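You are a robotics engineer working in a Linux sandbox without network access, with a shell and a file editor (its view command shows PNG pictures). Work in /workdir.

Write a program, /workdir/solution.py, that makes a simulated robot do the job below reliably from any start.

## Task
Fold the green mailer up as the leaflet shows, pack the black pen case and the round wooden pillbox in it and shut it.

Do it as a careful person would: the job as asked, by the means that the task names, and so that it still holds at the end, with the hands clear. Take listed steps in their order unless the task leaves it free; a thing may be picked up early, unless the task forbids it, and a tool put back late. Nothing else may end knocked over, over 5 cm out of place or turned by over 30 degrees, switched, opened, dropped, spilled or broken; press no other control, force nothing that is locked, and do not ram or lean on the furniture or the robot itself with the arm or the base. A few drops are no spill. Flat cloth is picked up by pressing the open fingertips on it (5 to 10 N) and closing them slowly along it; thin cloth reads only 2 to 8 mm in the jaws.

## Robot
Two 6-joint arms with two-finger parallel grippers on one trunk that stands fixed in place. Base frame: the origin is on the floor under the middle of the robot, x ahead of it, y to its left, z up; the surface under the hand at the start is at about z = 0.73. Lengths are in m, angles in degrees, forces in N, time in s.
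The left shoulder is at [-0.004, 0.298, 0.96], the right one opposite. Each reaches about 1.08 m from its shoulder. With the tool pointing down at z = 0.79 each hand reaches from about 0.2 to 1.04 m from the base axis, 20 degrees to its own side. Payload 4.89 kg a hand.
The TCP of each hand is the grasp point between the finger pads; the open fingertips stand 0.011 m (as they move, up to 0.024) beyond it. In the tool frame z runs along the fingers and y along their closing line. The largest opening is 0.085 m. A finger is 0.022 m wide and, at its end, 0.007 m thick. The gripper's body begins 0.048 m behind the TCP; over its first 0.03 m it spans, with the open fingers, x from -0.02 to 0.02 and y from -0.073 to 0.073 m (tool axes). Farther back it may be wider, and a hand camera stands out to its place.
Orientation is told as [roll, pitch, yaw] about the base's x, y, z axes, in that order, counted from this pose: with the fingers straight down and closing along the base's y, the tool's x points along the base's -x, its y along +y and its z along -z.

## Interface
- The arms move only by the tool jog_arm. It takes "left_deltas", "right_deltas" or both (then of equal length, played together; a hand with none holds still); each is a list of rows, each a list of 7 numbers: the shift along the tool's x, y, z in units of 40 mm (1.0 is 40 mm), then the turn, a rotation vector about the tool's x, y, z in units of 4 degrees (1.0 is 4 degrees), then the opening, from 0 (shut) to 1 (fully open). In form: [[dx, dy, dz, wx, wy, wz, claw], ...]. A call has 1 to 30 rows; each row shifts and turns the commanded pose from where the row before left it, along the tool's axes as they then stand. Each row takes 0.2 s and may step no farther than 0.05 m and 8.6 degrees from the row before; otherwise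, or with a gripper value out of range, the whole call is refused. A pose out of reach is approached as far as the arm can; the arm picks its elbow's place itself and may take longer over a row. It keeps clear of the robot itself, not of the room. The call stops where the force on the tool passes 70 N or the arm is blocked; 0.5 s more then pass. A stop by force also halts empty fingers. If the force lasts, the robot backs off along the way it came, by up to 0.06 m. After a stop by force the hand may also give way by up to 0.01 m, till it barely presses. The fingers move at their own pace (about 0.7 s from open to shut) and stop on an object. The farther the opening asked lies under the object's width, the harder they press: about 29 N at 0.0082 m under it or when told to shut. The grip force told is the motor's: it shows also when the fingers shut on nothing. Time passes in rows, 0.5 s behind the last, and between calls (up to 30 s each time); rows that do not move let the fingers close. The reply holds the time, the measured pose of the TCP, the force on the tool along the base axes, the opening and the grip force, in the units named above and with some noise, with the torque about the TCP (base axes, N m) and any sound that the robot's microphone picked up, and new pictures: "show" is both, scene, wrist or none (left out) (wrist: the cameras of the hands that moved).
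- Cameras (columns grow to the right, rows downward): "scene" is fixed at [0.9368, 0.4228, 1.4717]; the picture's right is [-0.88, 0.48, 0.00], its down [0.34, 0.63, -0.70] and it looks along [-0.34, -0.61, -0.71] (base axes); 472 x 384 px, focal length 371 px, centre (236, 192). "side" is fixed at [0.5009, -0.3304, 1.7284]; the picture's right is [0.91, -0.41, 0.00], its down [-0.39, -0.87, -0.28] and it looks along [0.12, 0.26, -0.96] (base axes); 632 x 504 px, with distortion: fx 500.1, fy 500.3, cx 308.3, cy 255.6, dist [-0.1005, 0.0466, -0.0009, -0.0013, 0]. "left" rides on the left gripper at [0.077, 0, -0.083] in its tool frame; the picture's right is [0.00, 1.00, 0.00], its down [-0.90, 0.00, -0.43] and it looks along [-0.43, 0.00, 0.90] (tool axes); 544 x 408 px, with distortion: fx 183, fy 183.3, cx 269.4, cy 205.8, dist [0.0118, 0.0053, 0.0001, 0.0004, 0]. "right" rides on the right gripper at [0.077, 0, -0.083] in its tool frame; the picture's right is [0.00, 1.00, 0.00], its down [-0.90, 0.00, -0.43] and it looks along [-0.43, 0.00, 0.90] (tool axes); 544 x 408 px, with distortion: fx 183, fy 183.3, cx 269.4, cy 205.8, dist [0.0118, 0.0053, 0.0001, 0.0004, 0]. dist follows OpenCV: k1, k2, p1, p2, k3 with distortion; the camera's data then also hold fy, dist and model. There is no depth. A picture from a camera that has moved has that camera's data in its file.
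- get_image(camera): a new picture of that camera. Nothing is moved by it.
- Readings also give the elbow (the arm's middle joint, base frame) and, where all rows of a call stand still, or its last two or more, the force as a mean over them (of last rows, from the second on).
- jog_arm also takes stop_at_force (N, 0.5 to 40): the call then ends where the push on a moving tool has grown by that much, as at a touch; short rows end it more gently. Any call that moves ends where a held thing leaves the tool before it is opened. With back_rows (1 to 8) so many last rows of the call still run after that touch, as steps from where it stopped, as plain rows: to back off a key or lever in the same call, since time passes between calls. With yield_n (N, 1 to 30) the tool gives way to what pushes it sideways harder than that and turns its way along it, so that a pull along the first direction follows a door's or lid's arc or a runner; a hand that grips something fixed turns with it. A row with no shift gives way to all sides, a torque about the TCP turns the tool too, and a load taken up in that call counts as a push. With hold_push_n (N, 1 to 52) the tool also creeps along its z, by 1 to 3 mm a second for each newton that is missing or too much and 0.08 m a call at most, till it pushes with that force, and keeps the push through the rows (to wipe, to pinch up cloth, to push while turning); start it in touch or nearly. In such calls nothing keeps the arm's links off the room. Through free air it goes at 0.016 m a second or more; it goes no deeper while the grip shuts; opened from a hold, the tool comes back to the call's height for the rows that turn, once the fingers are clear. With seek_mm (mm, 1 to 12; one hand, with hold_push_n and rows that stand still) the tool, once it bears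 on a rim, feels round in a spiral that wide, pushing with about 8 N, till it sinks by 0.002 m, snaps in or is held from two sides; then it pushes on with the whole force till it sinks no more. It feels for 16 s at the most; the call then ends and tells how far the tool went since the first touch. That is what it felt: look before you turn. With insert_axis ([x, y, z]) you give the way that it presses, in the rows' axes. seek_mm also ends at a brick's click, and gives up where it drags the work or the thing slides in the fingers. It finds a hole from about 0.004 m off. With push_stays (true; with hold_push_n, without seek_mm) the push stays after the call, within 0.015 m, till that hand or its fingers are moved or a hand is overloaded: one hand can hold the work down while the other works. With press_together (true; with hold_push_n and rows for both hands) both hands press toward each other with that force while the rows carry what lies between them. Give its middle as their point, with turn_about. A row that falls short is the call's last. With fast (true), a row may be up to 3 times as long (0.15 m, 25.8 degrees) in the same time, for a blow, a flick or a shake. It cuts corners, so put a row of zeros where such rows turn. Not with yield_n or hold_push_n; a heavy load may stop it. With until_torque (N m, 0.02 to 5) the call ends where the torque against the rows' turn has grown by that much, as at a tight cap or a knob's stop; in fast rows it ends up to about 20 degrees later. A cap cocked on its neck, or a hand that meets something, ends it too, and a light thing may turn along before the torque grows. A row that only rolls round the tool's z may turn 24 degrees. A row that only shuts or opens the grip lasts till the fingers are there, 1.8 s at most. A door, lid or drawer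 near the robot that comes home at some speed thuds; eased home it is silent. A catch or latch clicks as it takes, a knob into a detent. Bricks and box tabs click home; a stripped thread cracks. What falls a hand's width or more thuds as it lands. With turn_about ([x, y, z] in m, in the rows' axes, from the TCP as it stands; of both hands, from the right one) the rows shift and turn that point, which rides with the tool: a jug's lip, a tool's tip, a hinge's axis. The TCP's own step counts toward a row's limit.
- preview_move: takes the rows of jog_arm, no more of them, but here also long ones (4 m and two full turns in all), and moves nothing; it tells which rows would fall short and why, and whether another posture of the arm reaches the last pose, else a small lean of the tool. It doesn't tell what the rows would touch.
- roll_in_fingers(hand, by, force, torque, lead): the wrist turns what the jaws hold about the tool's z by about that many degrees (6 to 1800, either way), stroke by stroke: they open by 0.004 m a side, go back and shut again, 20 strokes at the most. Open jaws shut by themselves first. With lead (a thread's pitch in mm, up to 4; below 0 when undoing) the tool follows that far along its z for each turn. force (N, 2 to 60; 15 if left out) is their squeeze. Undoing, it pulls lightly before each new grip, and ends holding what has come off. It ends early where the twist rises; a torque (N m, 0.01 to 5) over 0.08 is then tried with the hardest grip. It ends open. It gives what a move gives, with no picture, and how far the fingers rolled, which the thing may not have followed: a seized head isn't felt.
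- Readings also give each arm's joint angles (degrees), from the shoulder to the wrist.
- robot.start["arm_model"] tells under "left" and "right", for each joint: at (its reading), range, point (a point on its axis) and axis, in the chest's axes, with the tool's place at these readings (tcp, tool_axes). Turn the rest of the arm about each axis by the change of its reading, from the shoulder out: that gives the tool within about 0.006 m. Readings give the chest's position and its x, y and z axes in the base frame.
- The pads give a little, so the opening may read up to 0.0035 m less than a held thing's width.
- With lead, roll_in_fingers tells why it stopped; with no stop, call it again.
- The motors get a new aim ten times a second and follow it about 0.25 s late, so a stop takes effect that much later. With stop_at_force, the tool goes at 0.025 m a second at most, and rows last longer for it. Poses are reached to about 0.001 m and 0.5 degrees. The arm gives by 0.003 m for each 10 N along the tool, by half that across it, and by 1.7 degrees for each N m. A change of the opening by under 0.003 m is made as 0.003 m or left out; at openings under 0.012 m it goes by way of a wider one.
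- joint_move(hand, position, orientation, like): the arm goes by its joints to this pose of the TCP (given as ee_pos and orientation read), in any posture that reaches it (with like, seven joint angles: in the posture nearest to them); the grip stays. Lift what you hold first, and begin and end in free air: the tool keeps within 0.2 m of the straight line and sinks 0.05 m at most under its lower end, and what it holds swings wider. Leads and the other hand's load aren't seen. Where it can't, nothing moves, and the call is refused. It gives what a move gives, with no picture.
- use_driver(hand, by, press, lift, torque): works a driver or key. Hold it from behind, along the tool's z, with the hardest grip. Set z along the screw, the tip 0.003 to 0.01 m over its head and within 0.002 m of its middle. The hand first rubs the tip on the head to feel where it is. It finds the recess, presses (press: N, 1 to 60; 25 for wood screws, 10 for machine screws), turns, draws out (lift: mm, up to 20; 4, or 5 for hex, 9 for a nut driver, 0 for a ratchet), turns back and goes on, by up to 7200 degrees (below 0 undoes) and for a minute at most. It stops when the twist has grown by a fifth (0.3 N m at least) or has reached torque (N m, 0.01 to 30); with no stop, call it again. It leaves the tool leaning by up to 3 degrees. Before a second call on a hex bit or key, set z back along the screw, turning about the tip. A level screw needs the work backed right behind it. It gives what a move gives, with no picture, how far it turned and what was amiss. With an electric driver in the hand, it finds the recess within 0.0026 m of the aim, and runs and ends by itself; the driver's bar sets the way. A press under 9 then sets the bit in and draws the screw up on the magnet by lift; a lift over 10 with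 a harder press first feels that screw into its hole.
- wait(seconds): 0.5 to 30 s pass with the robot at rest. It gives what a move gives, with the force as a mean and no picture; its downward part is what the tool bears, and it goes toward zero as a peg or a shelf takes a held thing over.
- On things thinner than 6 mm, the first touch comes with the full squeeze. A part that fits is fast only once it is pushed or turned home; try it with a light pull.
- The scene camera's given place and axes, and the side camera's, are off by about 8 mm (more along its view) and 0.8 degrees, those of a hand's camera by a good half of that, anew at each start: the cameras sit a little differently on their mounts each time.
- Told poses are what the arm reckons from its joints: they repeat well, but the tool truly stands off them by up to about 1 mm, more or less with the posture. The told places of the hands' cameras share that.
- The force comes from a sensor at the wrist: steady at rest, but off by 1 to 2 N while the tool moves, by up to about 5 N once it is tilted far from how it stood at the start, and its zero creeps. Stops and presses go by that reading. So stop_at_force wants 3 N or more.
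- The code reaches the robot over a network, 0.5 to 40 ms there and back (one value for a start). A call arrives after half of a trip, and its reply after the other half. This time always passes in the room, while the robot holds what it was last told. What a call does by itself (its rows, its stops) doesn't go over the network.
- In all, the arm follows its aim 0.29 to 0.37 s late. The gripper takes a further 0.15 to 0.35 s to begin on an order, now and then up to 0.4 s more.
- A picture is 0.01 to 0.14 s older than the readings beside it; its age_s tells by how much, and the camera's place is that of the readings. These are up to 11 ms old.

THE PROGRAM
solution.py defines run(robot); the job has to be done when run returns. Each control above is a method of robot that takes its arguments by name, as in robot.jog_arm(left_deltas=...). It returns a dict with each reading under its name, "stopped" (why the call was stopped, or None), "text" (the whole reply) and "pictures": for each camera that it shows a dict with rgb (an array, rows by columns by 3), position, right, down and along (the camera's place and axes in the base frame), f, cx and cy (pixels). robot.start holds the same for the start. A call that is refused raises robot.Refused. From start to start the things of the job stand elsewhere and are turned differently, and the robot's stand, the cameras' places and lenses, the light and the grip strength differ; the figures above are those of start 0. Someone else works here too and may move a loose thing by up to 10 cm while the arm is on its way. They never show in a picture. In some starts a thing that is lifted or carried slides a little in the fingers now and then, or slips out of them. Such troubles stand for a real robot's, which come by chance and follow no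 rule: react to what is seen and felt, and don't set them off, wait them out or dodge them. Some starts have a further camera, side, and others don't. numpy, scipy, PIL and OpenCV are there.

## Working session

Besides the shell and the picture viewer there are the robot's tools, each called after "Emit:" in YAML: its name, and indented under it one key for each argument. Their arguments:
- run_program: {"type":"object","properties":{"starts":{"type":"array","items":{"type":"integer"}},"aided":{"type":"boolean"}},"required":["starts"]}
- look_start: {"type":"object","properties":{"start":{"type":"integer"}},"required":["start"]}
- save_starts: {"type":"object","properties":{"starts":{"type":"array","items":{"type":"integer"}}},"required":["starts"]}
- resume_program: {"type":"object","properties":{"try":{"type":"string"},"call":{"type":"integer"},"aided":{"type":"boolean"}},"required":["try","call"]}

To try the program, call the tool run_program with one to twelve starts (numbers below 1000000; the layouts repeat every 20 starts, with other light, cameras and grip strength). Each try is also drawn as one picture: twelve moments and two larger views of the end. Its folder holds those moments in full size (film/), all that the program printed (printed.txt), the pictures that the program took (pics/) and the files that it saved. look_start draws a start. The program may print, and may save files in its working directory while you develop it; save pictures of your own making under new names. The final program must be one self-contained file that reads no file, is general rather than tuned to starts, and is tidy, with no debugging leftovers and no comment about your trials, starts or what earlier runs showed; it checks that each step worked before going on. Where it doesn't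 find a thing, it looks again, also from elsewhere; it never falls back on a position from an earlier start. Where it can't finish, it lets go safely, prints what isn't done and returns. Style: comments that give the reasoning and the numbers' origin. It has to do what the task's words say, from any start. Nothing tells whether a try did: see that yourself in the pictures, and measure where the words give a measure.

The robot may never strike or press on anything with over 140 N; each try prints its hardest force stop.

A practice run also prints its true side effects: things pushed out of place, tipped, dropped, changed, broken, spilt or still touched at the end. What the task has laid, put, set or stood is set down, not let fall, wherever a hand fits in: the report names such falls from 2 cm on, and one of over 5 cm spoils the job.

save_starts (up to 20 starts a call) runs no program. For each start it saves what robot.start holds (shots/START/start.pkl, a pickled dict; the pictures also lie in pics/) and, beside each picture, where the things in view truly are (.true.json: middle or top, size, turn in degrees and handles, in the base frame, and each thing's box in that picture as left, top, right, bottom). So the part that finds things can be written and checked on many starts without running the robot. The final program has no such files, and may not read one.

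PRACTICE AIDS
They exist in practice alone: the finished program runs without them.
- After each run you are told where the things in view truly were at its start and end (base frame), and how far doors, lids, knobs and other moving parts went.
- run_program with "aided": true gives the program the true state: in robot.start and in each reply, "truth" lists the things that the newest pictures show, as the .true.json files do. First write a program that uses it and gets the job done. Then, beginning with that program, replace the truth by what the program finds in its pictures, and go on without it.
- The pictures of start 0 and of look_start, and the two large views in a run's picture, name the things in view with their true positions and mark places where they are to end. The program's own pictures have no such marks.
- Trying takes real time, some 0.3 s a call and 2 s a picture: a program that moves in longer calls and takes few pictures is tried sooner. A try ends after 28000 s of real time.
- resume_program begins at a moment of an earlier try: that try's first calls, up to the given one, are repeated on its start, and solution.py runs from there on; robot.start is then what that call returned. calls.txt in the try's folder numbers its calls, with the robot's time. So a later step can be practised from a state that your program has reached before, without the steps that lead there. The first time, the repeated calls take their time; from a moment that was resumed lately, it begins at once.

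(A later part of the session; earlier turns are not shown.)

```bash
cd /workdir; sed -n 1,330p src/5_job.py
```

```text
# ---------------------------------------------------------------- the job

TABLE_HEIGHT = 730.0                    # as the task states; a finger checks it
ENDS = {"front wall": (76, 98), "back wall": (55, 110)}     # the side walls will set both upright
OPEN_LID = {"lid": (-35, 0), "flap": (40, 75)}              # as they rest once the flap is creased


class Job:
    def __init__(self, robot):
        self.robot, self.hands = robot, Hands(robot)
        self.cameras = {side: Camera() for side in NAME}
        self.box = self.table = None
        self.folds, self.things = {}, {}
        self.opener = self.creaser = RIGHT

    # ---- moving

    def go(self, side, *path, **options):
        return self.hands.move({side: [self.box.pose(side, *tip) for tip in path]}, **options)

    def reachable(self, side, pose):
        """The pose, shifted level by as little as gives the arm some slack."""
        shifts = level(square(ORIGIN.origin, 300, 10), 0).reshape(-1, 3)
        tcp, along = pose[0] + shifts, pose[1][:, 2]
        slack = self.table.slack(side, tcp, along) if self.table else arm_slack(side, wrist_joints(side, tcp, along))
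        return tcp[np.argmin(np.linalg.norm(shifts, axis=1) + 10 * lack(slack, 25))], *pose[1:]

    def station(self, frame, tip, sides=NAME):
        """Takes the hands to mirrored places from which to look."""
        self.hands.move({side: [self.reachable(side, frame.pose(side, *tip))] for side in sides})

    def home(self, *sides):
        self.station(self.box, HOME, sides or NAME)

    def aloft(self, pose):
        """The pose, raised if need be to clear the upright lid."""
        return pose[0] + lack(pose[0][2] - self.box.origin[2], 270) * UP, *pose[1:]

    def rise(self):
        self.hands.move({side: [self.aloft(self.hands.aim[side])] for side in NAME})

    def press(self, side, tip, depth=12):
        """The arm gives, so 12 mm too deep holds the card down with about 22 N."""
        self.go(side, tip.shifted(z=60), tip.shifted(z=6))
        self.go(side, tip.shifted(z=-depth), step=6)

    def let_go(self):
        """Frees pinched card, draws each hand back along its fingers and lifts it."""
        for side in sorted(NAME, key=self.hands.pinching):
            opening = self.hands.opening(side) + 22 * self.hands.pinching(side)
            tcp, axes = self.hands.measured(side)
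            if tcp[2] < self.box.origin[2] + 245:
                back = tcp - 70 * axes[:, 2], axes, opening
                with contextlib.suppress(Failed):
                    self.hands.move({side: [(tcp, axes, opening)] * 3 + [back, self.aloft(back)]})

    # ---- looking

    def views(self, sides=NAME):
        self.hands.wait(0.5)            # pictures are up to 0.14 s older than their camera's place
        return [View(self.robot.get_image(camera=NAME[side])["pictures"][NAME[side]], self.cameras[side],
                     self.hands.opening(side)) for side in sides]

    def look(self, *creases, sides=NAME):
        """Measures where the mailer is and how far the creases named are folded."""
        views, free = self.views(sides), [name for name in creases if "ear" not in name]
        box, folds = search_mailer(views, self.box, self.folds, free)
        self.box, self.folds, self.agreement = fit_mailer(views, box, folds, free, spans=(9, 5, 3))
        self.folds.update({name: ear_angle(views, self.box, self.folds, name) for name in creases if "ear" in name})
        return views

    def review(self, *creases):
        """Takes both hands to where they overlook the mailer, and looks."""
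        if self.folds.get("front wall", 0) > 45:
            self.home()
        else:                           # the flat blank may lie any way round
            self.station(Frame(*self.box.to_base(MIDDLE), self.table.frame.yaw), HOME.shifted(y=-50))
        return self.look(*creases)

    def check_unmoved(self, side):
        """Someone may have moved the mailer while the other hand was on its way to it."""
        before = self.box
        self.look(sides=[side])
        if np.linalg.norm((self.box.place - before.place) * (1, 1, 2)) > 10:
            raise Failed("the mailer has moved")
        self.box = before               # two cameras had measured it better than one

    def map_table(self, height):
        """Finds the blank, and learns from it how the hands' cameras sit. Maps the table."""
        for rise in (0, 40, 80):
            middle = self.box.to_base(MIDDLE)
            stand, views = Frame(*middle, bearing(middle) - 90), []
            # Turning the hands about their axes tells a camera's error from the blank's place.
            for x, y, spin in ((230, -50, -45), (170, -50, 10), (160, -20, 90)):
                self.station(stand, Tip((x, y, 260 + rise), lean(0, 0, spin)))
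                views += self.views()
            box = find_blank(views, height)
            if box:
                learn_table_colour(views, box)
                self.box, _, self.agreement = fit_mailer(views, box, {}, (), self.cameras.values(), (14, 8, 4, 3))
                if self.agreement > 0.8:
                    self.table = Table(views, self.box)
                    self.things = {name: find_thing(views, name, GRID, height, self.table.top) for name in THINGS}
                    return
        raise Failed("the flat mailer was not found")

    def survey(self):
        views = [View(picture, Camera(), 85 if name in NAME.values() else None)
                 for name, picture in self.robot.start["pictures"].items()]
        # If the first pictures do not show the blank, the hands begin straight ahead at half reach.
        self.box = find_blank(views, TABLE_HEIGHT) or Frame(600, 0, TABLE_HEIGHT, -90)
        self.map_table(TABLE_HEIGHT)
        self.review()
        tcp, axes, _ = self.plan_stroke(np.array([self.box.place] * 2))[RIGHT][0]
        self.hands.move({RIGHT: [(tcp + 130 * UP, axes, 0), (tcp + 30 * UP, axes, 0)]})
        self.hands.move({RIGHT: [(tcp - 30 * UP, axes, 0)]}, stop_at_force=4)
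        higher = self.hands.measured(RIGHT)[0][2] - tcp[2]
        self.rise()
        if abs(higher) > BOARD + 2:     # less may be the finger's landing beside the card
            self.map_table(TABLE_HEIGHT + higher)

    # ---- sliding the flat blank

    def plan_edge_place(self):
        """Where along the edge, and with which hands, the front and back walls are creased."""
        # The front wall overhangs by 33 mm: room for a finger, with the base still well on the table.
        places = self.table.places(sweep(*self.table.ends, 10), 88, 0)
        distance = np.linalg.norm(places[:, :2] - self.box.origin[:2], axis=1)
        reach = self.table.reach
        options = []
        for opener, creaser in ((RIGHT, RIGHT), (LEFT, LEFT), (RIGHT, LEFT), (LEFT, RIGHT)):
            slack = np.min([reach(places, opener, HOOK_IN + TIP_UP), reach(places, -opener, [HOLD_BACK, HOLD_BASE]),
                            reach(places, creaser, FRONT_OVER + BACK_UP + BACK_OVER),
                            np.max([reach(places, -creaser, [tip]) for tip in HOLD_SIDE], 0)], 0)
            cost = lack(self.table.gap(places, footprint({})), 45) + lack(slack, 40) + 10 * lack(slack, 5)
            cost += 0.1 * distance + 30 * (opener != creaser) + 5 * (opener == LEFT)
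            options.append((cost.min(), opener, creaser, tuple(places[cost.argmin()])))
        _, self.opener, self.creaser, place = min(options)
        return self.box.moved_to(place)

    def plan_stroke(self, route):
        """Two fingers that slide the blank along as much of the route as they can: {side: poses}."""
        spots = level(np.dstack(np.meshgrid(sweep(-210, 210, 30), sweep(-90, 270, 30))), BOARD).reshape(-1, 3)
        card = cv2.erode(stamp(outlines(ORIGIN, {}), CELL), np.ones((13, 13)))
        spots = spots[card[tuple(np.int32((spots[:, :2].T + 340) / CELL))] > 0]
        tracks = placed(route, spots) + self.box.origin[2] * UP
        axes, usable = {}, {}
        for side in NAME:
            # Each hand leans toward its own shoulder: it reaches farther and leaves the other room.
            away = bearing(tracks.mean((0, 1)) - shoulder(side))
            axes[side] = turn(20 * sin(away), -20 * cos(away), 0) @ DOWN
            slack = self.table.slack(side, tracks - 24 * axes[side][:, 2], axes[side][:, 2])
            usable[side] = (slack > 10) & (self.table.inside(tracks) > 20)
        apart = tracks[:, :, None, 1] - tracks[:, None, :, 1]
        rows = np.cumprod(usable[LEFT][:, :, None] & usable[RIGHT][:, None] & (apart > 170), 0).sum(0)
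        off_middle = np.linalg.norm(spots - MIDDLE, axis=1)
        score = rows + np.minimum(apart.min(0), 240) / 1000 - np.maximum.outer(off_middle, off_middle) / 3000
        pair = np.unravel_index(score.argmax(), score.shape)
        if rows[pair] < 2:
            raise Failed("the hands cannot reach the blank")
        return {side: [(touching(point, UP, axes[side]) - 24 * axes[side][:, 2], axes[side], 0)
                       for point in tracks[:rows[pair], spot]] for side, spot in zip((LEFT, RIGHT), pair)}

    def bring_to_edge(self):
        """Card cannot be pinched off the table, so the front wall is slid out over the edge."""
        goal = self.plan_edge_place()

        def raised(strokes, index, *heights):
            return {side: [(path[index][0] + height * UP, *path[index][1:]) for height in heights]
                    for side, path in strokes.items()}

        for _ in range(12):
            x, y, _ = goal.from_base(self.box.origin)
            if abs(x) < 12 and abs(y) < 3.5 and abs(wrap(self.box.yaw - goal.yaw)) < 1.5:
                return
            route, self.gap = self.table.route(self.box, goal, {})
            strokes, planned = self.plan_stroke(route), self.box
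            self.hands.move(raised(strokes, 0, 130))
            self.look()
            if np.linalg.norm(self.box.place - planned.place) < 15:
                # 6 mm too deep is about 10 N a finger; the pads grip card better than the table does.
                self.hands.move(raised(strokes, 0, 25, 4, -6))
                self.hands.move({side: [(tcp - 6 * UP, *rest) for tcp, *rest in path] for side, path in strokes.items()})
                self.hands.move(raised(strokes, -1, -6, 6, 60))
                self.box = self.box.moved_to(route[len(strokes[LEFT]) - 1])
            self.review()
        raise Failed("the blank would not slide to the table's edge")

    # ---- front and back walls

    def start_back_crease(self, side):
        """Nothing gets under the lid, so the base is tipped up against the held back wall instead."""
        self.press(-side, HOLD_BACK)
        self.check_unmoved(side)
        self.go(side, *HOOK_IN, *TIP_UP)
        self.hands.wait(4)
        self.go(side, *TIP_UP[-2:2:-1])
        self.go(-side, HOLD_BACK.shifted(z=6), HOLD_BACK.shifted(z=105))
        # Rocking the base back onto the table lifts the lid.
        self.go(side, *ROCK_DOWN)
        self.go(-side, HOLD_BASE.shifted(z=95))
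        self.press(-side, HOLD_BASE)
        self.go(side, *HOOK_IN[1::-1])
        self.home(side)
        self.folds["back wall"] = 38
        self.look("back wall")
        if self.folds["back wall"] < 28:
            raise Failed("the lid has not risen far enough for a finger to get under it")

    def hold_side(self, side):
        tip = max(HOLD_SIDE, key=lambda tip: min(self.table.reach(self.box.place, side, [tip]), 30))
        self.press(side, tip)
        return tip

    def check_pinch(self, side, panel):
        if not self.hands.pinching(side):
            raise Failed(f"the {panel} is not between the fingers")

    def pinch(self, side, grip, panel="front wall", opening=36):
        """Comes down over a panel's free edge and closes on it."""
        around = grip.opened(opening)
        self.go(side, around.drawn_back(70), around.drawn_back(35))
        if not self.go(side, around, stop_at_force=6):
            raise Failed(f"the fingers have missed the {panel}")
        self.go(side, grip, grip, grip)
        self.check_pinch(side, panel)

    def lift_front(self, side):
        """Lifts the front wall to 60 degrees, where it lies along the fingers, and closes on it."""
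        self.go(side, *HOOK_IN, *map(hook_lift, sweep(0, 60, 12)))
        grip = wall_grip(60)
        self.go(side, *(grip.shifted(*(opening / 2 - 1.5) * np.array([0, cos(30), sin(30)])).opened(opening)
                        for opening in (70, 50, 30, 12)), grip, grip)
        self.check_pinch(side, "front wall")

    def release_front(self, side, first, last):
        """Follows the wall as it springs back, opening on the way."""
        angles = sweep(first, last, 8)
        path = [wall_grip(angle).opened(opening) for angle, opening in zip(angles, np.linspace(16, 30, len(angles)))]
        self.go(side, *path, path[-1].drawn_back(60))

    def begin_ends(self):
        """Gets both walls off the table. Ends with the front one pinched; gives the holding finger."""
        if self.folds.get("front wall", 0) > 45:
            hold = self.hold_side(-self.creaser)
            self.go(self.creaser, BESIDE)
            self.pinch(self.creaser, wall_grip(self.folds["front wall"]))
            return hold
        self.bring_to_edge()
        side = self.opener
        self.start_back_crease(side)
        self.lift_front(side)
        self.go(-side, HOLD_BASE.shifted(10, 0, 25), Tip((110, 0, 60), lean(22, 0, 30)))
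        hold = self.hold_side(-side)
        if side != self.creaser:        # that arm is too far off to lean over the box
            self.go(side, *map(wall_grip, sweep(67, 99, 8)))
            self.hands.wait(3)
            self.release_front(side, 91, 60)
            leaving, hold = hold, self.hold_side(side)
            self.go(-side, leaving.shifted(z=6), leaving.shifted(z=110))
            self.pinch(-side, wall_grip(60), opening=46)
        return hold

    def fold_ends(self):
        """A crease keeps 0.6 of its deepest fold once held there, so both walls go to about 145."""
        hold, side = self.begin_ends(), self.creaser
        self.go(side, *FRONT_OVER)
        self.hands.wait(12)
        self.go(side, *map(front_press, sweep(141, 123, 9)))
        self.release_front(side, 115, 86)
        start = BACK_UP[0]
        self.go(side, Tip((170, 0, 120), lean(20, 0, 50)), Tip((180, 200, start.place[2]), start.axes),
                start.shifted(105), *BACK_UP)
        self.go(side, *BACK_OVER, step=25)
        self.hands.wait(12)
        self.go(side, *BACK_OVER[-2::-1], *BACK_UP[:-4:-1], step=25)
        self.go(side, BACK_UP[-3].shifted(z=60), Tip((150, 100, 270), HOME.axes))
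        self.go(-side, hold.shifted(z=6), hold.shifted(z=120))

    # ---- holding and moving the box by its front wall

    @contextlib.contextmanager
    def holding(self, side):
        """This hand holds the box while the other one works."""
        grip = wall_hold(self.folds["front wall"])
        self.go(side, BESIDE.opened(36))
        self.pinch(side, grip)
        self.check_unmoved(-side)
        yield grip
        self.home(-side)
        self.go(side, grip, *[grip.opened(30)] * 3, grip.opened(30).drawn_back(70), BESIDE)

    def make_room(self, work, room=0):
        """Slides the box, if need be, to where the arms reach the paths in `work` ({side: path})."""
        table, here = self.table, self.table.frame.from_base(self.box.origin)
        places = np.vstack([self.box.place, table.places(here[0] + sweep(-330, 330, 15), sweep(100, 250, 15), sweep(-105, 105, 15))])
        slack = np.min([table.reach(places, side, path) for side, path in work.items()], 0)
        gap = table.gap(places, footprint(self.folds))
        support = table.inside(placed(places, CORNERS["base"])).min(-1)
        change = np.linalg.norm(np.column_stack([places[:, :2] - self.box.origin[:2], 2 * wrap(places[:, 2] - self.box.yaw)]), axis=1)
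        cost = lack(slack, 40) + 10 * lack(slack, 8) + 2 * lack(gap, room + 10) + 10 * lack(support, 20) + 0.1 * change
        best = np.argmin(cost + 25 * (change > 0))
        self.why = slack[[0, best]], gap[[0, best]], support[[0, best]]
        if best == 0:
            return
        route, self.gap = table.route(self.box, self.box.moved_to(places[best]), self.folds)
        side = max(NAME, key=lambda side: table.reach(route, side, [wall_hold(self.folds["front wall"])]).min())
        with self.holding(side) as grip:
            self.station(self.box.moved_to(route[-1]), HOME.shifted(60, 0, 30), [-side])
            self.hands.move({side: [self.box.moved_to(place).pose(side, *grip) for place in route]})
            self.box = self.box.moved_to(route[-1])
        self.review(*ENDS)

    # ---- ears, side walls, wings and flap

    def fold_ears(self, side):
        def paths():
            return [swing(lambda angle: ear_push(end, self.folds[wall], angle)) for end, wall in ((1, "back wall"), (-1, "front wall"))]

        self.make_room({side: [tip for inward, _ in paths() for tip in inward], -side: [wall_hold(88)]})
        (back, back_out), (front, front_out) = paths()
        near = back[0].shifted(25)
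        with self.holding(-side):
            self.go(side, Tip((220, 10, 110), near.axes), near.drawn_back(50), near, *back)
            self.hands.wait(2)
            self.go(side, *back_out, Tip((150, -50, 110), front[0].axes), front[0].shifted(z=70), *front)
            self.hands.wait(2)
            self.go(side, *front_out)
```

```bash
cd /workdir; sed -n 330,620p src/5_job.py; cat dev/hook.py dev/build.py
```

```text
            self.go(side, *front_out)

    def right_back_wall(self, side):
        """Folding its ears presses the back wall outward, and a crease stays where it is pushed."""
        path = [*map(lid_push, sweep(52, 102, 7))]
        _, y, z = path[0].place
        self.go(side, Tip((190, y, 190), path[0].axes), Tip((110, y, z), path[0].axes), *path, *path[-2:-5:-1])
        self.go(side, path[-4].shifted(z=50), Tip((150, 100, 270), HOME.axes))
        self.home(side)

    def lift_side(self, side, grip):
        """Tipping the box lifts the flat side wall far enough for a finger to get under its edge."""
        under = UNDER_SIDE
        self.go(-side, *(tipped(grip, angle) for angle in (8, 15, 22)))
        self.go(side, Tip((200, -40, 130), under.axes), under.shifted(32, 0, 70), under.shifted(32, 0, -3),
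                under.shifted(z=-3), side_lift(20, -32), side_lift(25, -32))
        self.go(-side, tipped(grip, 15), tipped(grip, 8), grip, grip.shifted(z=-3))
        self.go(side, *(side_lift(angle, np.interp(angle, [25, 70], [-32, -8])) for angle in sweep(33, 97, 8)))
        self.hands.wait(3)
        self.go(side, *map(side_lift, sweep(88, 40, 12)), side_lift(35).shifted(z=90))

    def roll_side(self, side):
        """The wall rests at about 55 degrees. The open hand rights it and rolls the inner wall in."""
        raising = [side_lift(angle, opening=62) for angle in sweep(40, 88, 12)]
        self.go(side, raising[0].shifted(15, 0, 80), raising[0].shifted(15), *raising)
        self.go(side, *ROLL, step=12)
        for _ in range(4):
            self.go(side, *DEEP_PINCH)
            if 7.5 < self.hands.opening(side) < 11.5:   # outer wall, ear and inner wall are 9 mm thick
                return
        raise Failed("the inner wall has not rolled in")

    def lock_side(self, side):
        """The pinch brings the tabs over their slots but binds the wall; eased, it lets the palm
        drive them in. The two take turns while the push grows by 2.4 N a mm, to 60 N at most."""
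        self.hands.clicks = 0
        self.go(side, *[astride(19, 14)] * 2, astride(6, 14), step=4)
        for z in (6, 0, -6, -9, -11, -13, -13, -14, -14):
            locked = self.hands.clicks >= 2             # one more turn then seats them
            self.go(side, *[astride(z)] * 4, *[astride(z, 14)] * 3, step=4)
            if locked:
                break
        self.go(side, astride(15, 14), *[astride(15, 30)] * 2, astride(90, 30), Tip((170, -8, 130), HOME.axes))

    def fold_side(self, side):
        outer, top, inner = (f"{NAME[side]} {name}" for name in ("outer wall", "wall top", "inner wall"))
        if self.folds.get(inner, 0) > 30:
            raise Failed("the side wall has sprung open half rolled")
        self.make_room({side: [UNDER_SIDE.shifted(32), *ROLL, *DEEP_PINCH], -side: [tipped(wall_hold(88), angle) for angle in (0, 22)]}, 20)
        with self.holding(-side) as grip:
            if self.folds["back wall"] < 83:
                self.right_back_wall(side)
            if self.folds.get(outer, 0) < 45:
                self.lift_side(side, grip)
            self.go(-side, grip.shifted(z=-3))
            self.roll_side(side)
            self.lock_side(side)
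        self.folds.update({top: 90, inner: 90})

    def fold_wing(self, side):
        inward, outward = swing(wing_push)
        self.make_room({side: inward, -side: [wall_hold(88)]})
        with self.holding(-side) as grip:
            self.go(-side, grip.shifted(z=-3))
            self.go(side, Tip((200, inward[0].place[1], 150), inward[0].axes), inward[0].shifted(25), *inward)
            self.hands.wait(2)
            self.go(side, *outward, BESIDE)

    def abler_side(self, path):
        """The right arm, unless only the left reaches the path well."""
        return max((RIGHT, LEFT), key=lambda side: min(self.table.reach(self.box.place, side, path), 40))

    def fold_flap(self):
        bending = [*map(flap_bend, sweep(self.folds.get("flap", 0) / 105, 1, 0.08))]
        side = self.abler_side(bending)
        self.make_room({side: [bending[0].drawn_back(70), *bending], -side: [wall_hold(88)]})
        with self.holding(-side) as grip:
            self.go(-side, grip.shifted(z=-3))
            self.go(side, Tip((130, 50, 270), lean(10, 0, 90), 70))
            self.pinch(side, bending[0], "flap", 70)
            self.go(side, *bending)
            self.hands.wait(3)
            eased = flap_bend(0.57).opened(40)
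            self.go(side, *map(flap_bend, sweep(0.92, 0.57, 0.08)), *[eased] * 3, eased.drawn_back(70))

    # ---- packing

    def plan_grip(self, name, thing):
        """The hand, its axes at the thing and its axes in the box, for a grip across the thing's width."""
        options = []
        yaws = thing.yaw + (np.array([0, 180]) if name == "pen case" else np.arange(0, 360, 15))
        for side, yaw, tilt in itertools.product((RIGHT, LEFT), yaws, (0, 7, 14, -7)):
            # A lean about the closing line adds reach and leaves the pads flat on the thing's sides.
            leaning = turn(0, -tilt, 0) @ DOWN
            axes = turn(0, 0, yaw) @ leaning
            stowed = turn(0, 0, 90 + 90 * side * (name == "pen case")) @ leaning
            tcp = thing.origin + np.outer((30, 150), UP)
            slack = min(self.table.slack(side, tcp, axes[:, 2]).min(),
                        self.table.slack(side, self.box.to_base((0, 0, 120)), self.box.axes @ stowed[:, 2]))
            # The last joint turns by 175 degrees at most from the arm's own direction.
            first, last = (wrap(bearing(-hand[:, 0]) - bearing(place - shoulder(side)))
                           for hand, place in ((axes, thing.origin), (self.box.axes @ stowed, self.box.origin)))
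            cost = 10 * lack(slack, 20) + 10 * lack(150 - abs(first), 0) + abs(tilt) + 0.1 * abs(first - last)
            cost += 20 * (side * self.box.from_base(thing.origin)[0] < 0)
            options.append((cost, len(options), side, axes, stowed))
        return min(options)[2:]

    def guesses(self, name):
        """Where the thing was last seen, then where it shows from one place after another."""
        yield self.things[name]
        for x, y in ((190, 60), (350, 150), (350, -50), (500, 100)):
            self.rise()
            self.station(Frame(*self.box.origin, self.table.frame.yaw), Tip((x, y, 280), lean(0, 0)))
            for view in self.views():
                yield find_thing([view], name, GRID, self.box.origin[2], self.table.top)

    def park(self, side):
        self.hands.move({side: [self.reachable(side, (shoulder(side) + (380, -120 * side, 60), DOWN, 0))]})

    def over_thing(self, name):
        """Takes a hand over the thing and measures it from there. Gives its frame and the grip."""
        _, width, height = THINGS[name]
        for thing in filter(None, self.guesses(name)):
            for _ in range(3):
                side, axes, _ = self.plan_grip(name, thing)
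                self.rise()
                self.park(-side)
                # The camera, which is 77 mm beside the fingers, comes to stand over the thing.
                hover = self.reachable(side, (thing.origin + (height + 130) * UP - 60 * axes[:, 0], axes, width + 30))
                self.hands.move({side: [self.aloft(hover), hover]})
                guess, grid = thing, square(thing.origin, 180, 1.5)
                thing = find_thing(self.views([side]), name, grid, guess.origin[2], self.table.inside(level(grid, 0)) > 0)
                if not thing:
                    break
                plan = self.plan_grip(name, thing)
                if plan[0] == side and np.linalg.norm(thing.origin - guess.origin) < 25:
                    return thing, *plan
        raise Failed(f"the {name} was not found")

    def fetch(self, name):
        """Takes the thing from the table and sets it down in the box."""
        width = THINGS[name][1]
        thing, side, axes, stowed = self.over_thing(name)
        self.things[name] = thing

        def at(origin, axes, up, opening=0):
            """Holds the thing `up` above the table, with the fingertips 6 mm over its underside."""
            return origin + (up + 6) * UP - tip_length(width) * axes[:, 2], axes, opening

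        def boxed(x, y, up, opening=0):
            return at(self.box.to_base((x, y, 0)), self.box.axes @ stowed, up, opening)

        def move(*poses, **options):
            return self.hands.move({side: poses}, **options)

        def carry(*poses, **options):
            free = move(*poses, carrying=True, **options)
            if abs(self.hands.opening(side) - width) > 4:
                raise Failed(f"the {name} is not between the fingers")
            return free

        def release():
            tcp, axes, _ = self.hands.aim[side]
            move(*[(tcp, axes, width + 8)] * 3, (tcp + 30 * UP, axes, width + 8))

        move(at(thing.origin, axes, 25, width + 30))
        if not move(at(thing.origin, axes, 0, width + 30), stop_at_force=6):
            raise Failed(f"the fingers have missed the {name}")
        carry(*[at(thing.origin, axes, 0)] * 4)
        self.things[name] = None
        # It travels low as far as the box's side, and crosses the wall in front of the wing.
        x, y, _ = self.box.from_base(thing.origin)
        gate = math.copysign(200 if y > -100 else min(abs(x), 200), x)
        clear = self.box.to_base((math.copysign(max(abs(x), abs(gate)), x), y, 0))
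        way = [at(thing.origin, axes, 30), at(clear, axes, 30), boxed(gate, min(y, -45), 35),
               boxed(gate, min(y, -45), 88), boxed(0, -45, 88), boxed(0, SET_DOWN[name], 83)]
        carry(*way)
        touched = not carry(boxed(0, SET_DOWN[name], 20), step=25, stop_at_force=4)
        if touched or carry(boxed(0, SET_DOWN[name], -8), step=4, stop_at_force=4):
            # It has shifted in the fingers and caught on a wall: back it goes, to be taken anew.
            carry(*way[::-1])
            carry(at(thing.origin, axes, -8), step=4, stop_at_force=4)
            release()
            self.things[name] = thing
            raise Failed(f"the {name} did not come down on the box's floor")
        release()
        move(boxed(0, -25, 88, width + 8))
        self.go(side, Tip((150, -50, 130), lean(10, 0)))

    def push_back(self, x, y):
        """The hand has no room beside the lid, so a finger pushes the pen case to the back wall."""
        side = self.abler_side([shove(0, 0, 90)])
        self.park(-side)
        x, start = side * x, max(y - 35, -42)
        self.go(side, Tip((150, -50, 130), lean(10, 0)), shove(x, start, 90), shove(x, start, 30))
        if not self.go(side, shove(x, start, 11), stop_at_force=4):
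            raise Failed("there is no room for a finger in front of the pen case")
        self.go(side, shove(x, 2, 11), step=8)
        self.go(side, shove(x, -10, 11), shove(x, -30, 95), Tip((150, -50, 130), lean(10, 0)))

    def in_box(self, name):
        """The thing's X, Y and turn in the box, or None."""
        views, grid = self.review(*OPEN_LID), square(self.box.origin, 150, 1.5)
        within = (abs(self.box.from_base(level(grid, 0))[..., :2]) < (70, 45)).all(-1)
        thing = find_thing(views, name, grid, self.box.origin[2] + BOARD, within)
        return thing and (*self.box.from_base(thing.origin)[:2], wrap(2 * (thing.yaw - self.box.yaw)) / 2)

    def pack(self, name):
        if self.things[name] or not self.in_box(name):
            self.fetch(name)
        for _ in range(3):
            place = self.inbox = self.in_box(name)
            if not place:
                raise Failed(f"the {name} is not in the box")
            x, y, turned = place
            # The pillbox needs the room up to Y = 10, the wings and the flap 5 mm along their walls.
            if (abs(x) < 50 and y > -24) if name == "pillbox" else (y - 67 * abs(sin(turned)) > 29):
                return
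            if name == "pillbox":
                break
            self.push_back(x, y)
        raise Failed(f"the {name} lies where it is in the way")

    # ---- shutting

    def shut(self):
        """The lid has no catch: the flap holds it shut from behind the front wall."""
        side = self.abler_side(TUCK)
        self.make_room({side: TUCK + SHUT, -side: [HOLD_RIM]})
        self.go(-side, BESIDE, HOLD_RIM.shifted(30, 0, 60))
        self.press(-side, HOLD_RIM, 8)
        self.check_unmoved(side)
        start = TUCK[0]
        self.go(side, Tip((130, 60, 265), lean(5, -15, 90), 50), Tip((0, start.place[1] + 20, 255), start.axes, 50),
                start.shifted(*25 * lid_axes(38)[1]), start)
        self.go(side, *TUCK, step=15)
        self.go(side, *SHUT, step=5)
        self.hands.wait(3)
        self.go(side, SHUT[-1].shifted(z=18), SHUT[-1].shifted(z=100))
        self.go(-side, HOLD_RIM.shifted(z=10), BESIDE)
        self.folds["flap"] = 90

    # ---- the order of work

    def steps(self):
        """(what, how, {crease: the range of angles in which it has to rest afterwards})."""
        def each(what, action, creases, others, sides=(RIGHT, LEFT)):
            return [(what.format(NAME[side]), functools.partial(action, side),
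                     {**{f"{NAME[side]} {name}": angles for name, angles in creases.items()}, **others}) for side in sides]

        return [("find the mailer", self.survey, {}),
                ("fold up the front and back walls", self.fold_ends, {**ENDS, "back wall": (72, 98)}),
                *each("fold in the {} ears", self.fold_ears, {"front ear": (78, 104), "back ear": (78, 104)}, ENDS),
                *each("roll in the {} wall", self.fold_side, {"outer wall": (80, 100)}, ENDS, (LEFT, RIGHT)),
                *each("fold the {} wing", self.fold_wing, {"wing": (78, 100)}, {"lid": (-15, 15)}),
                ("fold the flap", self.fold_flap, OPEN_LID),
                *((f"pack the {name}", functools.partial(self.pack, name), {}) for name in THINGS),
                ("shut the lid", self.shut, {"lid": (86, 96)})]

    def attempt(self, action, creases):
        """Does a step and checks its creases. After trouble the hands let go, look and begin anew."""
        for tries_left in (2, 1, 0):
            try:
                action()
                if creases:
                    self.folds.update({name: np.mean(angles) for name, angles in creases.items()})
                    self.review(*creases)
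                for name, (least, most) in creases.items():
                    if not least <= self.folds[name] <= most:
                        raise Failed(f"the {name} rests at {self.folds[name]:.0f} degrees")
                return
            except Failed as trouble:
                self.let_go()
                if not tries_left:
                    raise
                print(f"Trying again: {trouble}.")
                if self.table:
                    self.review(*creases)


def run(robot):
    job = Job(robot)
    steps = job.steps()
    for number, (_, action, creases) in enumerate(steps):
        try:
            job.attempt(action, creases)
        except Failed as trouble:
            print(f"Given up: {trouble}. Not done: " + "; ".join(step[0] for step in steps[number:]) + ".")
            return
    print("The mailer is folded, packed and shut.")


# ======== dev hooks
import pickle, base64, zlib, traceback, json
np.set_printoptions(precision=1, suppress=True, linewidth=200)
SHORT={'front wall':'F','back wall':'B','lid':'lid','tuck flap':'flap','flap':'flap'}
for _s in ('left','right'):
    for _a,_b in (('front ear','fe'),('back ear','be'),('outer wall','out'),('wall top','top'),('inner wall','in'),('lid wing','wing'),('wing','wing')): SHORT[_s+' '+_a]=_b+_s[0].upper()
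TRUE={}; LOG=open('log.txt','w')
def log(*a): print(*a,file=LOG,flush=True)
class Spy:
    def __init__(s,r): s.r=r; s.start=r.start; s.n=0; s.Refused=r.Refused; s.note(r.start); s.pics=[]
    def note(s,r):
        T=r.get('truth') or []
        if isinstance(T,dict): T=T.get('things',[])
        for t in T:
            n=t['name'].replace('green mailer ','')
            if 'now' in t: TRUE[SHORT.get(n,n)]=t['now']
            elif t['name']=='green mailer': TRUE['base']=t
            elif 'pen' in n: TRUE['pen case']=t
            elif 'pill' in n: TRUE['pillbox']=t
        for line in r.get('text','').split('\n'):
            if s.n and line and not line.startswith(('left','right','chest','time_s','picture','truth')) and not r.get('pictures'): log(f'   >> {r.get("time_s")}',line[:110])
        return r
    def __getattr__(s,k):
        def f(**kw):
            s.n+=1; r=s.note(getattr(s.r,k)(**kw))
            if k=='jog_arm' and VERBOSE: log(f'      #{s.n} t={r["time_s"]:.1f} FL',np.array(r['left_wrist_force'])@(JOB.box.axes if JOB.box else np.eye(3)),'FR',np.array(r['right_wrist_force'])@(JOB.box.axes if JOB.box else np.eye(3)),f'o={1000*r["left_opening"]:.1f},{1000*r["right_opening"]:.1f}',traceback.extract_stack()[-4 if traceback.extract_stack()[-3].name=="go" else -3].line[:60])
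            return r
        return f
def report(job,tag,free=()):
    b=TRUE.get('base'); e=''
    if b: e=f"err={job.box.from_base(1000*np.array(b['centre']))[:2]} {wrap(b['yaw']-job.box.yaw):.1f} tilt={b['tilt']}"
    log(f"  [{tag}] t={job.hands.reply['time_s']:.0f} {job.box.place} q={getattr(job,'agreement',0):.2f} {e}",' '.join(f"{SHORT[n]}~{job.folds[n]:.0f}" for n in free),'|',' '.join(f'{k}={v:.0f}' for k,v in sorted(TRUE.items()) if isinstance(v,float) and abs(v)>1.5))
_look=Job.look
def _look2(self,*free,**kw):
    TRUE.clear(); before=(self.box,dict(self.folds)); v=_look(self,*free,**kw); report(self,'look' if not kw else 'look1',free)
    LOOKS.append((self.hands.reply['time_s'],[([c is w.camera for c in self.cameras.values()].index(True),w.picture) for w in v],[self.hands.opening(s) for s in NAME],before[0].place,before[1],free,dict(TRUE)))
    return v
Job.look=_look2; LOOKS=[]
def plain(o):
    if isinstance(o,Frame): return ('F',*o.origin.tolist(),float(o.yaw))
    return o
def state(job):
    t=job.table
    return dict(box=plain(job.box),folds=dict(job.folds),things={k:plain(v) for k,v in job.things.items()},roles=(job.opener,job.creaser),
      cams={s:(c.mount,c.table) for s,c in job.cameras.items()},table=(plain(t.frame),t.ends,t.depth,np.int8(np.clip(t.gaps,-100,100)),t.top))
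def restore(job,d):
    F=lambda p:p and Frame(*p[1:])
    job.box=F(d['box']); job.folds=d['folds']; job.things={k:F(v) for k,v in d['things'].items()}; job.opener,job.creaser=d['roles']
    for s,(m,t) in d['cams'].items(): job.cameras[s].mount,job.cameras[s].table=m,t
    job.table=Table.__new__(Table); job.table.frame=F(d['table'][0]); job.table.ends,job.table.depth=d['table'][1:3]; job.table.gaps=np.float32(d['table'][3]); job.table.top=d['table'][4]
Hands.force=lambda self,side: np.array(self.reply[NAME[side]+"_wrist_force"])
Hands.fingertip=lambda self,side: self.measured(side)[0]+self.measured(side)[1][:,2]*tip_length(self.opening(side))
_steps=Job.steps
def _steps2(job):
    global JOB,STEP
    JOB=job; first=0
    if RESUME: first,d=pickle.loads(zlib.decompress(base64.b64decode(RESUME))); restore(job,d)
    all_=_steps(job); STEP=iter([(i,s[0]) for i,s in enumerate(all_) if first<=i<=LAST])
    return all_[first:LAST+1]
Job.steps=_steps2; CK={}
_attempt=Job.attempt
def _attempt2(job,action,creases):
    i,what=next(STEP); log(i,what); job.why=job.gap=None
    def act():
        try: action()
        except Failed as e:
            log('  !! FAILED',e,[f'{f.name}:{f.line[:40]}' for f in traceback.extract_tb(e.__traceback__)[1:] if f.name not in('move','go')])
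            if TRUE: T('failed')
            raise
    _attempt(job,act,creases)
    CK[i+1]=(job.robot.n,job.hands.reply['time_s'],state(job))
    if i==0: log('  table',job.table.frame.place,job.table.ends,round(job.table.depth),'mounts',*[c.mount for c in job.cameras.values()])
    if job.gap is not None: log('  moved: why',job.why,'routegap',job.gap,'roles',job.opener,job.creaser)
    if i==0:
        for n,F in job.things.items(): log('  ',n,F and F.place,n in TRUE and (TRUE[n]['centre'],TRUE[n]['yaw']))
Job.attempt=_attempt2
_ft=find_thing
def find_thing(views,name,grid,floor,allowed=True):
    F=_ft(views,name,grid,floor,allowed); t=TRUE.get(name); FINDS.append((name,[([c is w.camera for c in JOB.cameras.values()].index(True),w.picture) for w in views] if len(views)<3 else None,floor,t))
    log(f'    find {name} {find_thing.score:.2f}',F and (JOB.box.from_base(F.origin)[:2],round(wrap(2*(F.yaw-JOB.box.yaw))/2)),'true',t and (JOB.box.from_base(1000*np.array(t['centre'])),round(wrap(2*(t['yaw']-JOB.box.yaw))/2),t['tilt']))
    return F
FINDS=[]
import builtins
def print(*a,**k):
    builtins.print(*a,**k)
    if 'file' not in k: log('  PRINT',*a)
_run=run
def run(robot):
    try: _run(Spy(robot))
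    except Exception as e: log(traceback.format_exc()); print('EXC',repr(e))
    pickle.dump(CK,open('ck.pkl','wb')); pickle.dump((LOOKS,{s:(c.mount,c.table) for s,c in JOB.cameras.items()}),open('looks.pkl','wb')); pickle.dump(FINDS,open('finds.pkl','wb'))
def T(tag,cams=('side','scene','left','right')):
    TRUE.clear(); h=JOB.hands
    for c in cams: JOB.robot.get_image(camera=c)
    b=TRUE.get('base'); A=JOB.box.axes
    log(f"  <{tag}> t={h.reply['time_s']:.0f}",b and (JOB.box.from_base(1000*np.array(b['centre'])),b['tilt']),' '.join(f'{k}={v:.1f}' for k,v in sorted(TRUE.items()) if isinstance(v,float) and abs(v)>1.5),'FL',h.force(LEFT)@A,'FR',h.force(RIGHT)@A,f'o={h.opening(LEFT):.1f},{h.opening(RIGHT):.1f}')
#!/usr/bin/env python
# build.py [last=N] [resume=RUN:STEP] [v=1] | final
import sys,glob,pickle,zlib,base64,ast
a=dict(x.split('=') if '=' in x else (x,1) for x in sys.argv[1:])
s=''.join(open(f).read() for f in sorted(glob.glob('/workdir/src/[0-9]_*.py')))
if 'final' not in a:
    res=None
    if 'resume' in a:
        r,i=a['resume'].split(':'); d=glob.glob(f'/workdir/runs/{r}*')[0]; n,t,st=pickle.load(open(glob.glob(d+'/**/ck.pkl',recursive=True)[0],'rb'))[int(i)]
        res=base64.b64encode(zlib.compress(pickle.dumps((int(i),st)),9)).decode()
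        print(d,n,[l.strip() for l in open(d+'/calls.txt') if abs(float(l.split()[1])-t)<0.4])
    s+=open('/workdir/dev/hook.py').read()+f"\nRESUME={res!r}\nLAST={a.get('last',99)}\nVERBOSE={a.get('v',0)}\n"
    if 'extra' in a: s+=open(a['extra']).read()
ast.parse(s); open('/workdir/solution.py','w').write(s); print('built',len(s.split('\n')))
```

```bash
cd /workdir; python dev/build.py v=1
```

```text
built 1570
```

Emit:
run_program:
  starts: [21,0]
  aided: true

```text
start 21: the program ran to its end; ended at 519 s after 282 calls; force stops 0; side effects: none; picture: runs/044_start21/film.png
truly, at the start (base frame, m): green mailer middle [0.697, -0.062, 0.731], turned 176.0 degrees; black pen case middle [0.505, -0.467, 0.739], turned -96.0 degrees; green mailer inside top [0.697, -0.066, 0.733], turned 176.0 degrees; round wooden pillbox middle [0.667, -0.46, 0.74], turned -74.0 degrees; green mailer right outer wall middle [0.572, -0.053, 0.731], turned to -0.0 degrees (shut 90.0, open 0.0); green mailer right wall top middle [0.536, -0.051, 0.731], turned to 0.0 degrees (shut 90.0, open 0.0); green mailer right front ear middle [0.589, 0.033, 0.731], turned to -0.0 degrees (shut 90.0, open 0.0); green mailer right inner wall middle [0.501, -0.048, 0.731], turned to 0.0 degrees (shut 90.0, open 0.0); green mailer right back ear middle [0.576, -0.141, 0.731], turned to 0.0 degrees (shut 90.0, open 0.0); green mailer front wall middle [0.704, 0.026, 0.731], turned to 0.0 degrees (shut 90.0, open 0.0); green mailer back wall middle [0.691, -0.151, 0.731], turned to -0.0 degrees (shut 90.0, open 0.0); green mailer right lid wing middle [0.579, -0.231, 0.731], turned to 0.0 degrees (shut 90.0, open 0.0); green mailer lid middle [0.685, -0.238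, 0.731], turned to -0.0 degrees (shut 90.0, open 0.0); green mailer left front ear middle [0.819, 0.017, 0.731], turned to -0.0 degrees (shut 90.0, open 0.0); green mailer left outer wall middle [0.823, -0.071, 0.731], turned to -0.0 degrees (shut 90.0, open 0.0); green mailer left back ear middle [0.806, -0.158, 0.731], turned to 0.0 degrees (shut 90.0, open 0.0)
truly, at the end (base frame, m): green mailer middle [0.56, -0.057, 0.731], turned -88.0 degrees; black pen case middle [0.505, -0.467, 0.739], turned -96.0 degrees; green mailer inside top [0.564, -0.057, 0.733], turned -88.0 degrees; round wooden pillbox middle [0.667, -0.46, 0.74], turned -74.0 degrees; green mailer tuck flap middle [0.66, -0.054, 0.915], turned to 62.9 degrees (shut 90.0, open 0.0); green mailer right lid wing middle [0.629, -0.138, 0.856], turned to 88.6 degrees (shut 90.0, open 0.0); green mailer lid middle [0.647, -0.054, 0.843], turned to -30.6 degrees (shut 90.0, open 0.0); green mailer left lid wing middle [0.623, 0.028, 0.856], turned to 88.4 degrees (shut 90.0, open 0.0); green mailer left wall top middle [0.557, 0.033, 0.797], turned to 89.1 degrees (shut 90.0, open 0.0); green mailer right wall top middle [0.563, -0.148, 0.796], turned to 90.7 degrees (shut 90.0, open 0.0); green mailer back wall middle [0.617, -0.055, 0.764], turned to 89.0 degrees (shut 90.0, open 0.0); green mailer left inner wall middle [0.557, 0.029, 0.765], turned to 90.3 degrees (shut 90.0, open 0.0); green mailer left outer wall middle [0.557, 0.036, 0.764], turned to 89.6 degrees (shut 90.0, open 0.0); green mailer right back ear middle [0.595, -0.146, 0.763], turned to 89.5 degrees (shut 90.0, open 0.0); green mailer right inner wall middle [0.563, -0.144, 0.764], turned to 88.7 degrees (shut 90.0, open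 0.0); green mailer right outer wall middle [0.563, -0.151, 0.764], turned to 89.6 degrees (shut 90.0, open 0.0)
truly, parts that move: green mailer right outer wall turns from 90 (shut) to 0 (open) degrees: -0 at the start, -0 to 90.4 on the way, 89.6 at the end; green mailer right wall top turns from 90 (shut) to 0 (open) degrees: 0 at the start, 0 to 99.2 on the way, 90.7 at the end; green mailer right front ear turns from 90 (shut) to 0 (open) degrees: -0 at the start, -22.8 to 165.3 on the way, 89.5 at the end; green mailer right inner wall turns from 90 (shut) to 0 (open) degrees: 0 at the start, 0 to 117.4 on the way, 88.7 at the end; green mailer right back ear turns from 90 (shut) to 0 (open) degrees: 0 at the start, -17.9 to 155 on the way, 89.5 at the end; green mailer front wall turns from 90 (shut) to 0 (open) degrees: 0 at the start, 0 to 146.3 on the way, 88.6 at the end; green mailer back wall turns from 90 (shut) to 0 (open) degrees: -0 at the start, -0 to 144.1 on the way, 89 at the end; green mailer right lid wing turns from 90 (shut) to 0 (open) degrees: 0 at the start, 0 to 159.8 on the way, 88.6 at the end
Trying again: the flap rests at 121 degrees.
Trying again: the flap rests at 126 degrees.
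Given up: the flap is not between the fingers. Not done: fold the flap; pack the pen case; pack the pillbox; shut the lid.

start 0: the program ran to its end; ended at 233 s after 139 calls; force stops 0; side effects: none; picture: runs/044_start0/film.png
truly, at the start (base frame, m): green mailer middle [0.566, -0.071, 0.731], turned -107.0 degrees; black pen case middle [0.668, -0.344, 0.739], turned -121.0 degrees; green mailer inside top [0.57, -0.072, 0.733], turned -107.0 degrees; round wooden pillbox middle [0.546, -0.381, 0.74], turned -49.0 degrees; green mailer left outer wall middle [0.603, 0.05, 0.731], turned to -0.0 degrees (shut 90.0, open 0.0); green mailer left front ear middle [0.516, 0.065, 0.731], turned to -0.0 degrees (shut 90.0, open 0.0); green mailer front wall middle [0.481, -0.045, 0.731], turned to 0.0 degrees (shut 90.0, open 0.0); green mailer left wall top middle [0.613, 0.084, 0.731], turned to 0.0 degrees (shut 90.0, open 0.0); green mailer left back ear middle [0.683, 0.014, 0.731], turned to 0.0 degrees (shut 90.0, open 0.0); green mailer left inner wall middle [0.623, 0.118, 0.731], turned to 0.0 degrees (shut 90.0, open 0.0); green mailer back wall middle [0.651, -0.097, 0.731], turned to -0.0 degrees (shut 90.0, open 0.0); green mailer right front ear middle [0.449, -0.155, 0.731], turned to -0.0 degrees (shut 90.0, open 0.0); green mailer right outer wall middle [0.529, -0.191, 0.731], turned to -0.0 degrees (shut 90.0, open 0.0); green mailer left lid wing middle [0.766, -0.021, 0.731], turned to 0.0 degrees (shut 90.0, open 0.0); green mailer right inner wall middle [0.509, -0.259, 0.731], turned to 0.0 degrees (shut 90.0, open 0.0); green mailer lid middle [0.735, -0.122, 0.731], turned to -0.0 degrees (shut 90.0, open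 0.0)
truly, at the end (base frame, m): green mailer middle [0.549, -0.055, 0.731], turned -75.0 degrees; black pen case middle [0.668, -0.344, 0.739], turned -121.0 degrees; green mailer inside top [0.553, -0.054, 0.733], turned -75.0 degrees; round wooden pillbox middle [0.546, -0.381, 0.74], turned -49.0 degrees; green mailer right lid wing middle [0.65, -0.138, 0.85], turned to 0.0 degrees (shut 90.0, open 0.0); green mailer right inner wall middle [0.601, -0.245, 0.732], turned to -0.0 degrees (shut 90.0, open 0.0); green mailer right wall top middle [0.592, -0.211, 0.732], turned to 0.1 degrees (shut 90.0, open 0.0); green mailer right back ear middle [0.642, -0.149, 0.762], turned to -7.6 degrees (shut 90.0, open 0.0); green mailer right outer wall middle [0.582, -0.176, 0.732], turned to 0.0 degrees (shut 90.0, open 0.0); green mailer right front ear middle [0.519, -0.182, 0.762], turned to -7.7 degrees (shut 90.0, open 0.0); green mailer tuck flap middle [0.634, -0.032, 0.933], turned to 1.0 degrees (shut 90.0, open 0.0); green mailer left lid wing middle [0.595, 0.067, 0.85], turned to 0.1 degrees (shut 90.0, open 0.0); green mailer lid middle [0.622, -0.035, 0.85], turned to 1.0 degrees (shut 90.0, open 0.0); green mailer left front ear middle [0.459, 0.04, 0.762], turned to -7.7 degrees (shut 90.0, open 0.0); green mailer front wall middle [0.492, -0.07, 0.764], turned to 84.2 degrees (shut 90.0, open 0.0); green mailer back wall middle [0.609, -0.039, 0.764], turned to 80.4 degrees (shut 90.0, open 0.0)
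truly, parts that move: green mailer left outer wall turns from 90 (shut) to 0 (open) degrees: -0 at the start, -0.5 to 1.1 on the way, 0.1 at the end; green mailer left front ear turns from 90 (shut) to 0 (open) degrees: -0 at the start, -19.7 to -0 on the way, -7.7 at the end; green mailer front wall turns from 90 (shut) to 0 (open) degrees: 0 at the start, 0 to 145.1 on the way, 84.2 at the end; green mailer left wall top turns from 90 (shut) to 0 (open) degrees: 0 at the start, -0.2 to 0.1 on the way, -0.2 at the end; green mailer left back ear turns from 90 (shut) to 0 (open) degrees: 0 at the start, -19.2 to 0.1 on the way, -7.6 at the end; green mailer left inner wall turns from 90 (shut) to 0 (open) degrees: 0 at the start, 0 to 0.3 on the way, 0.2 at the end; green mailer back wall turns from 90 (shut) to 0 (open) degrees: -0 at the start, -0 to 144.6 on the way, 80.4 at the end; green mailer right front ear turns from 90 (shut) to 0 (open) degrees: -0 at the start, -19.7 to -0 on the way, -7.7 at the end
Trying again: an arm was stopped (stopped in row 7 (right hand): the arm was blocked; the commanded pose is now the measured one).
Trying again: an arm was stopped (stopped in row 7 (right hand): the arm was blocked; the commanded pose is now the measured one).
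Given up: an arm was stopped (stopped in row 7 (right hand): the arm was blocked (forearm on something outside); the commanded pose is now the measured one). Not done: fold in the right ears; fold in the left ears; roll in the left wall; roll in the right wall; fold the right wing; fold the left wing; fold the flap; pack the pen case; pack the pillbox; shut the lid.
```

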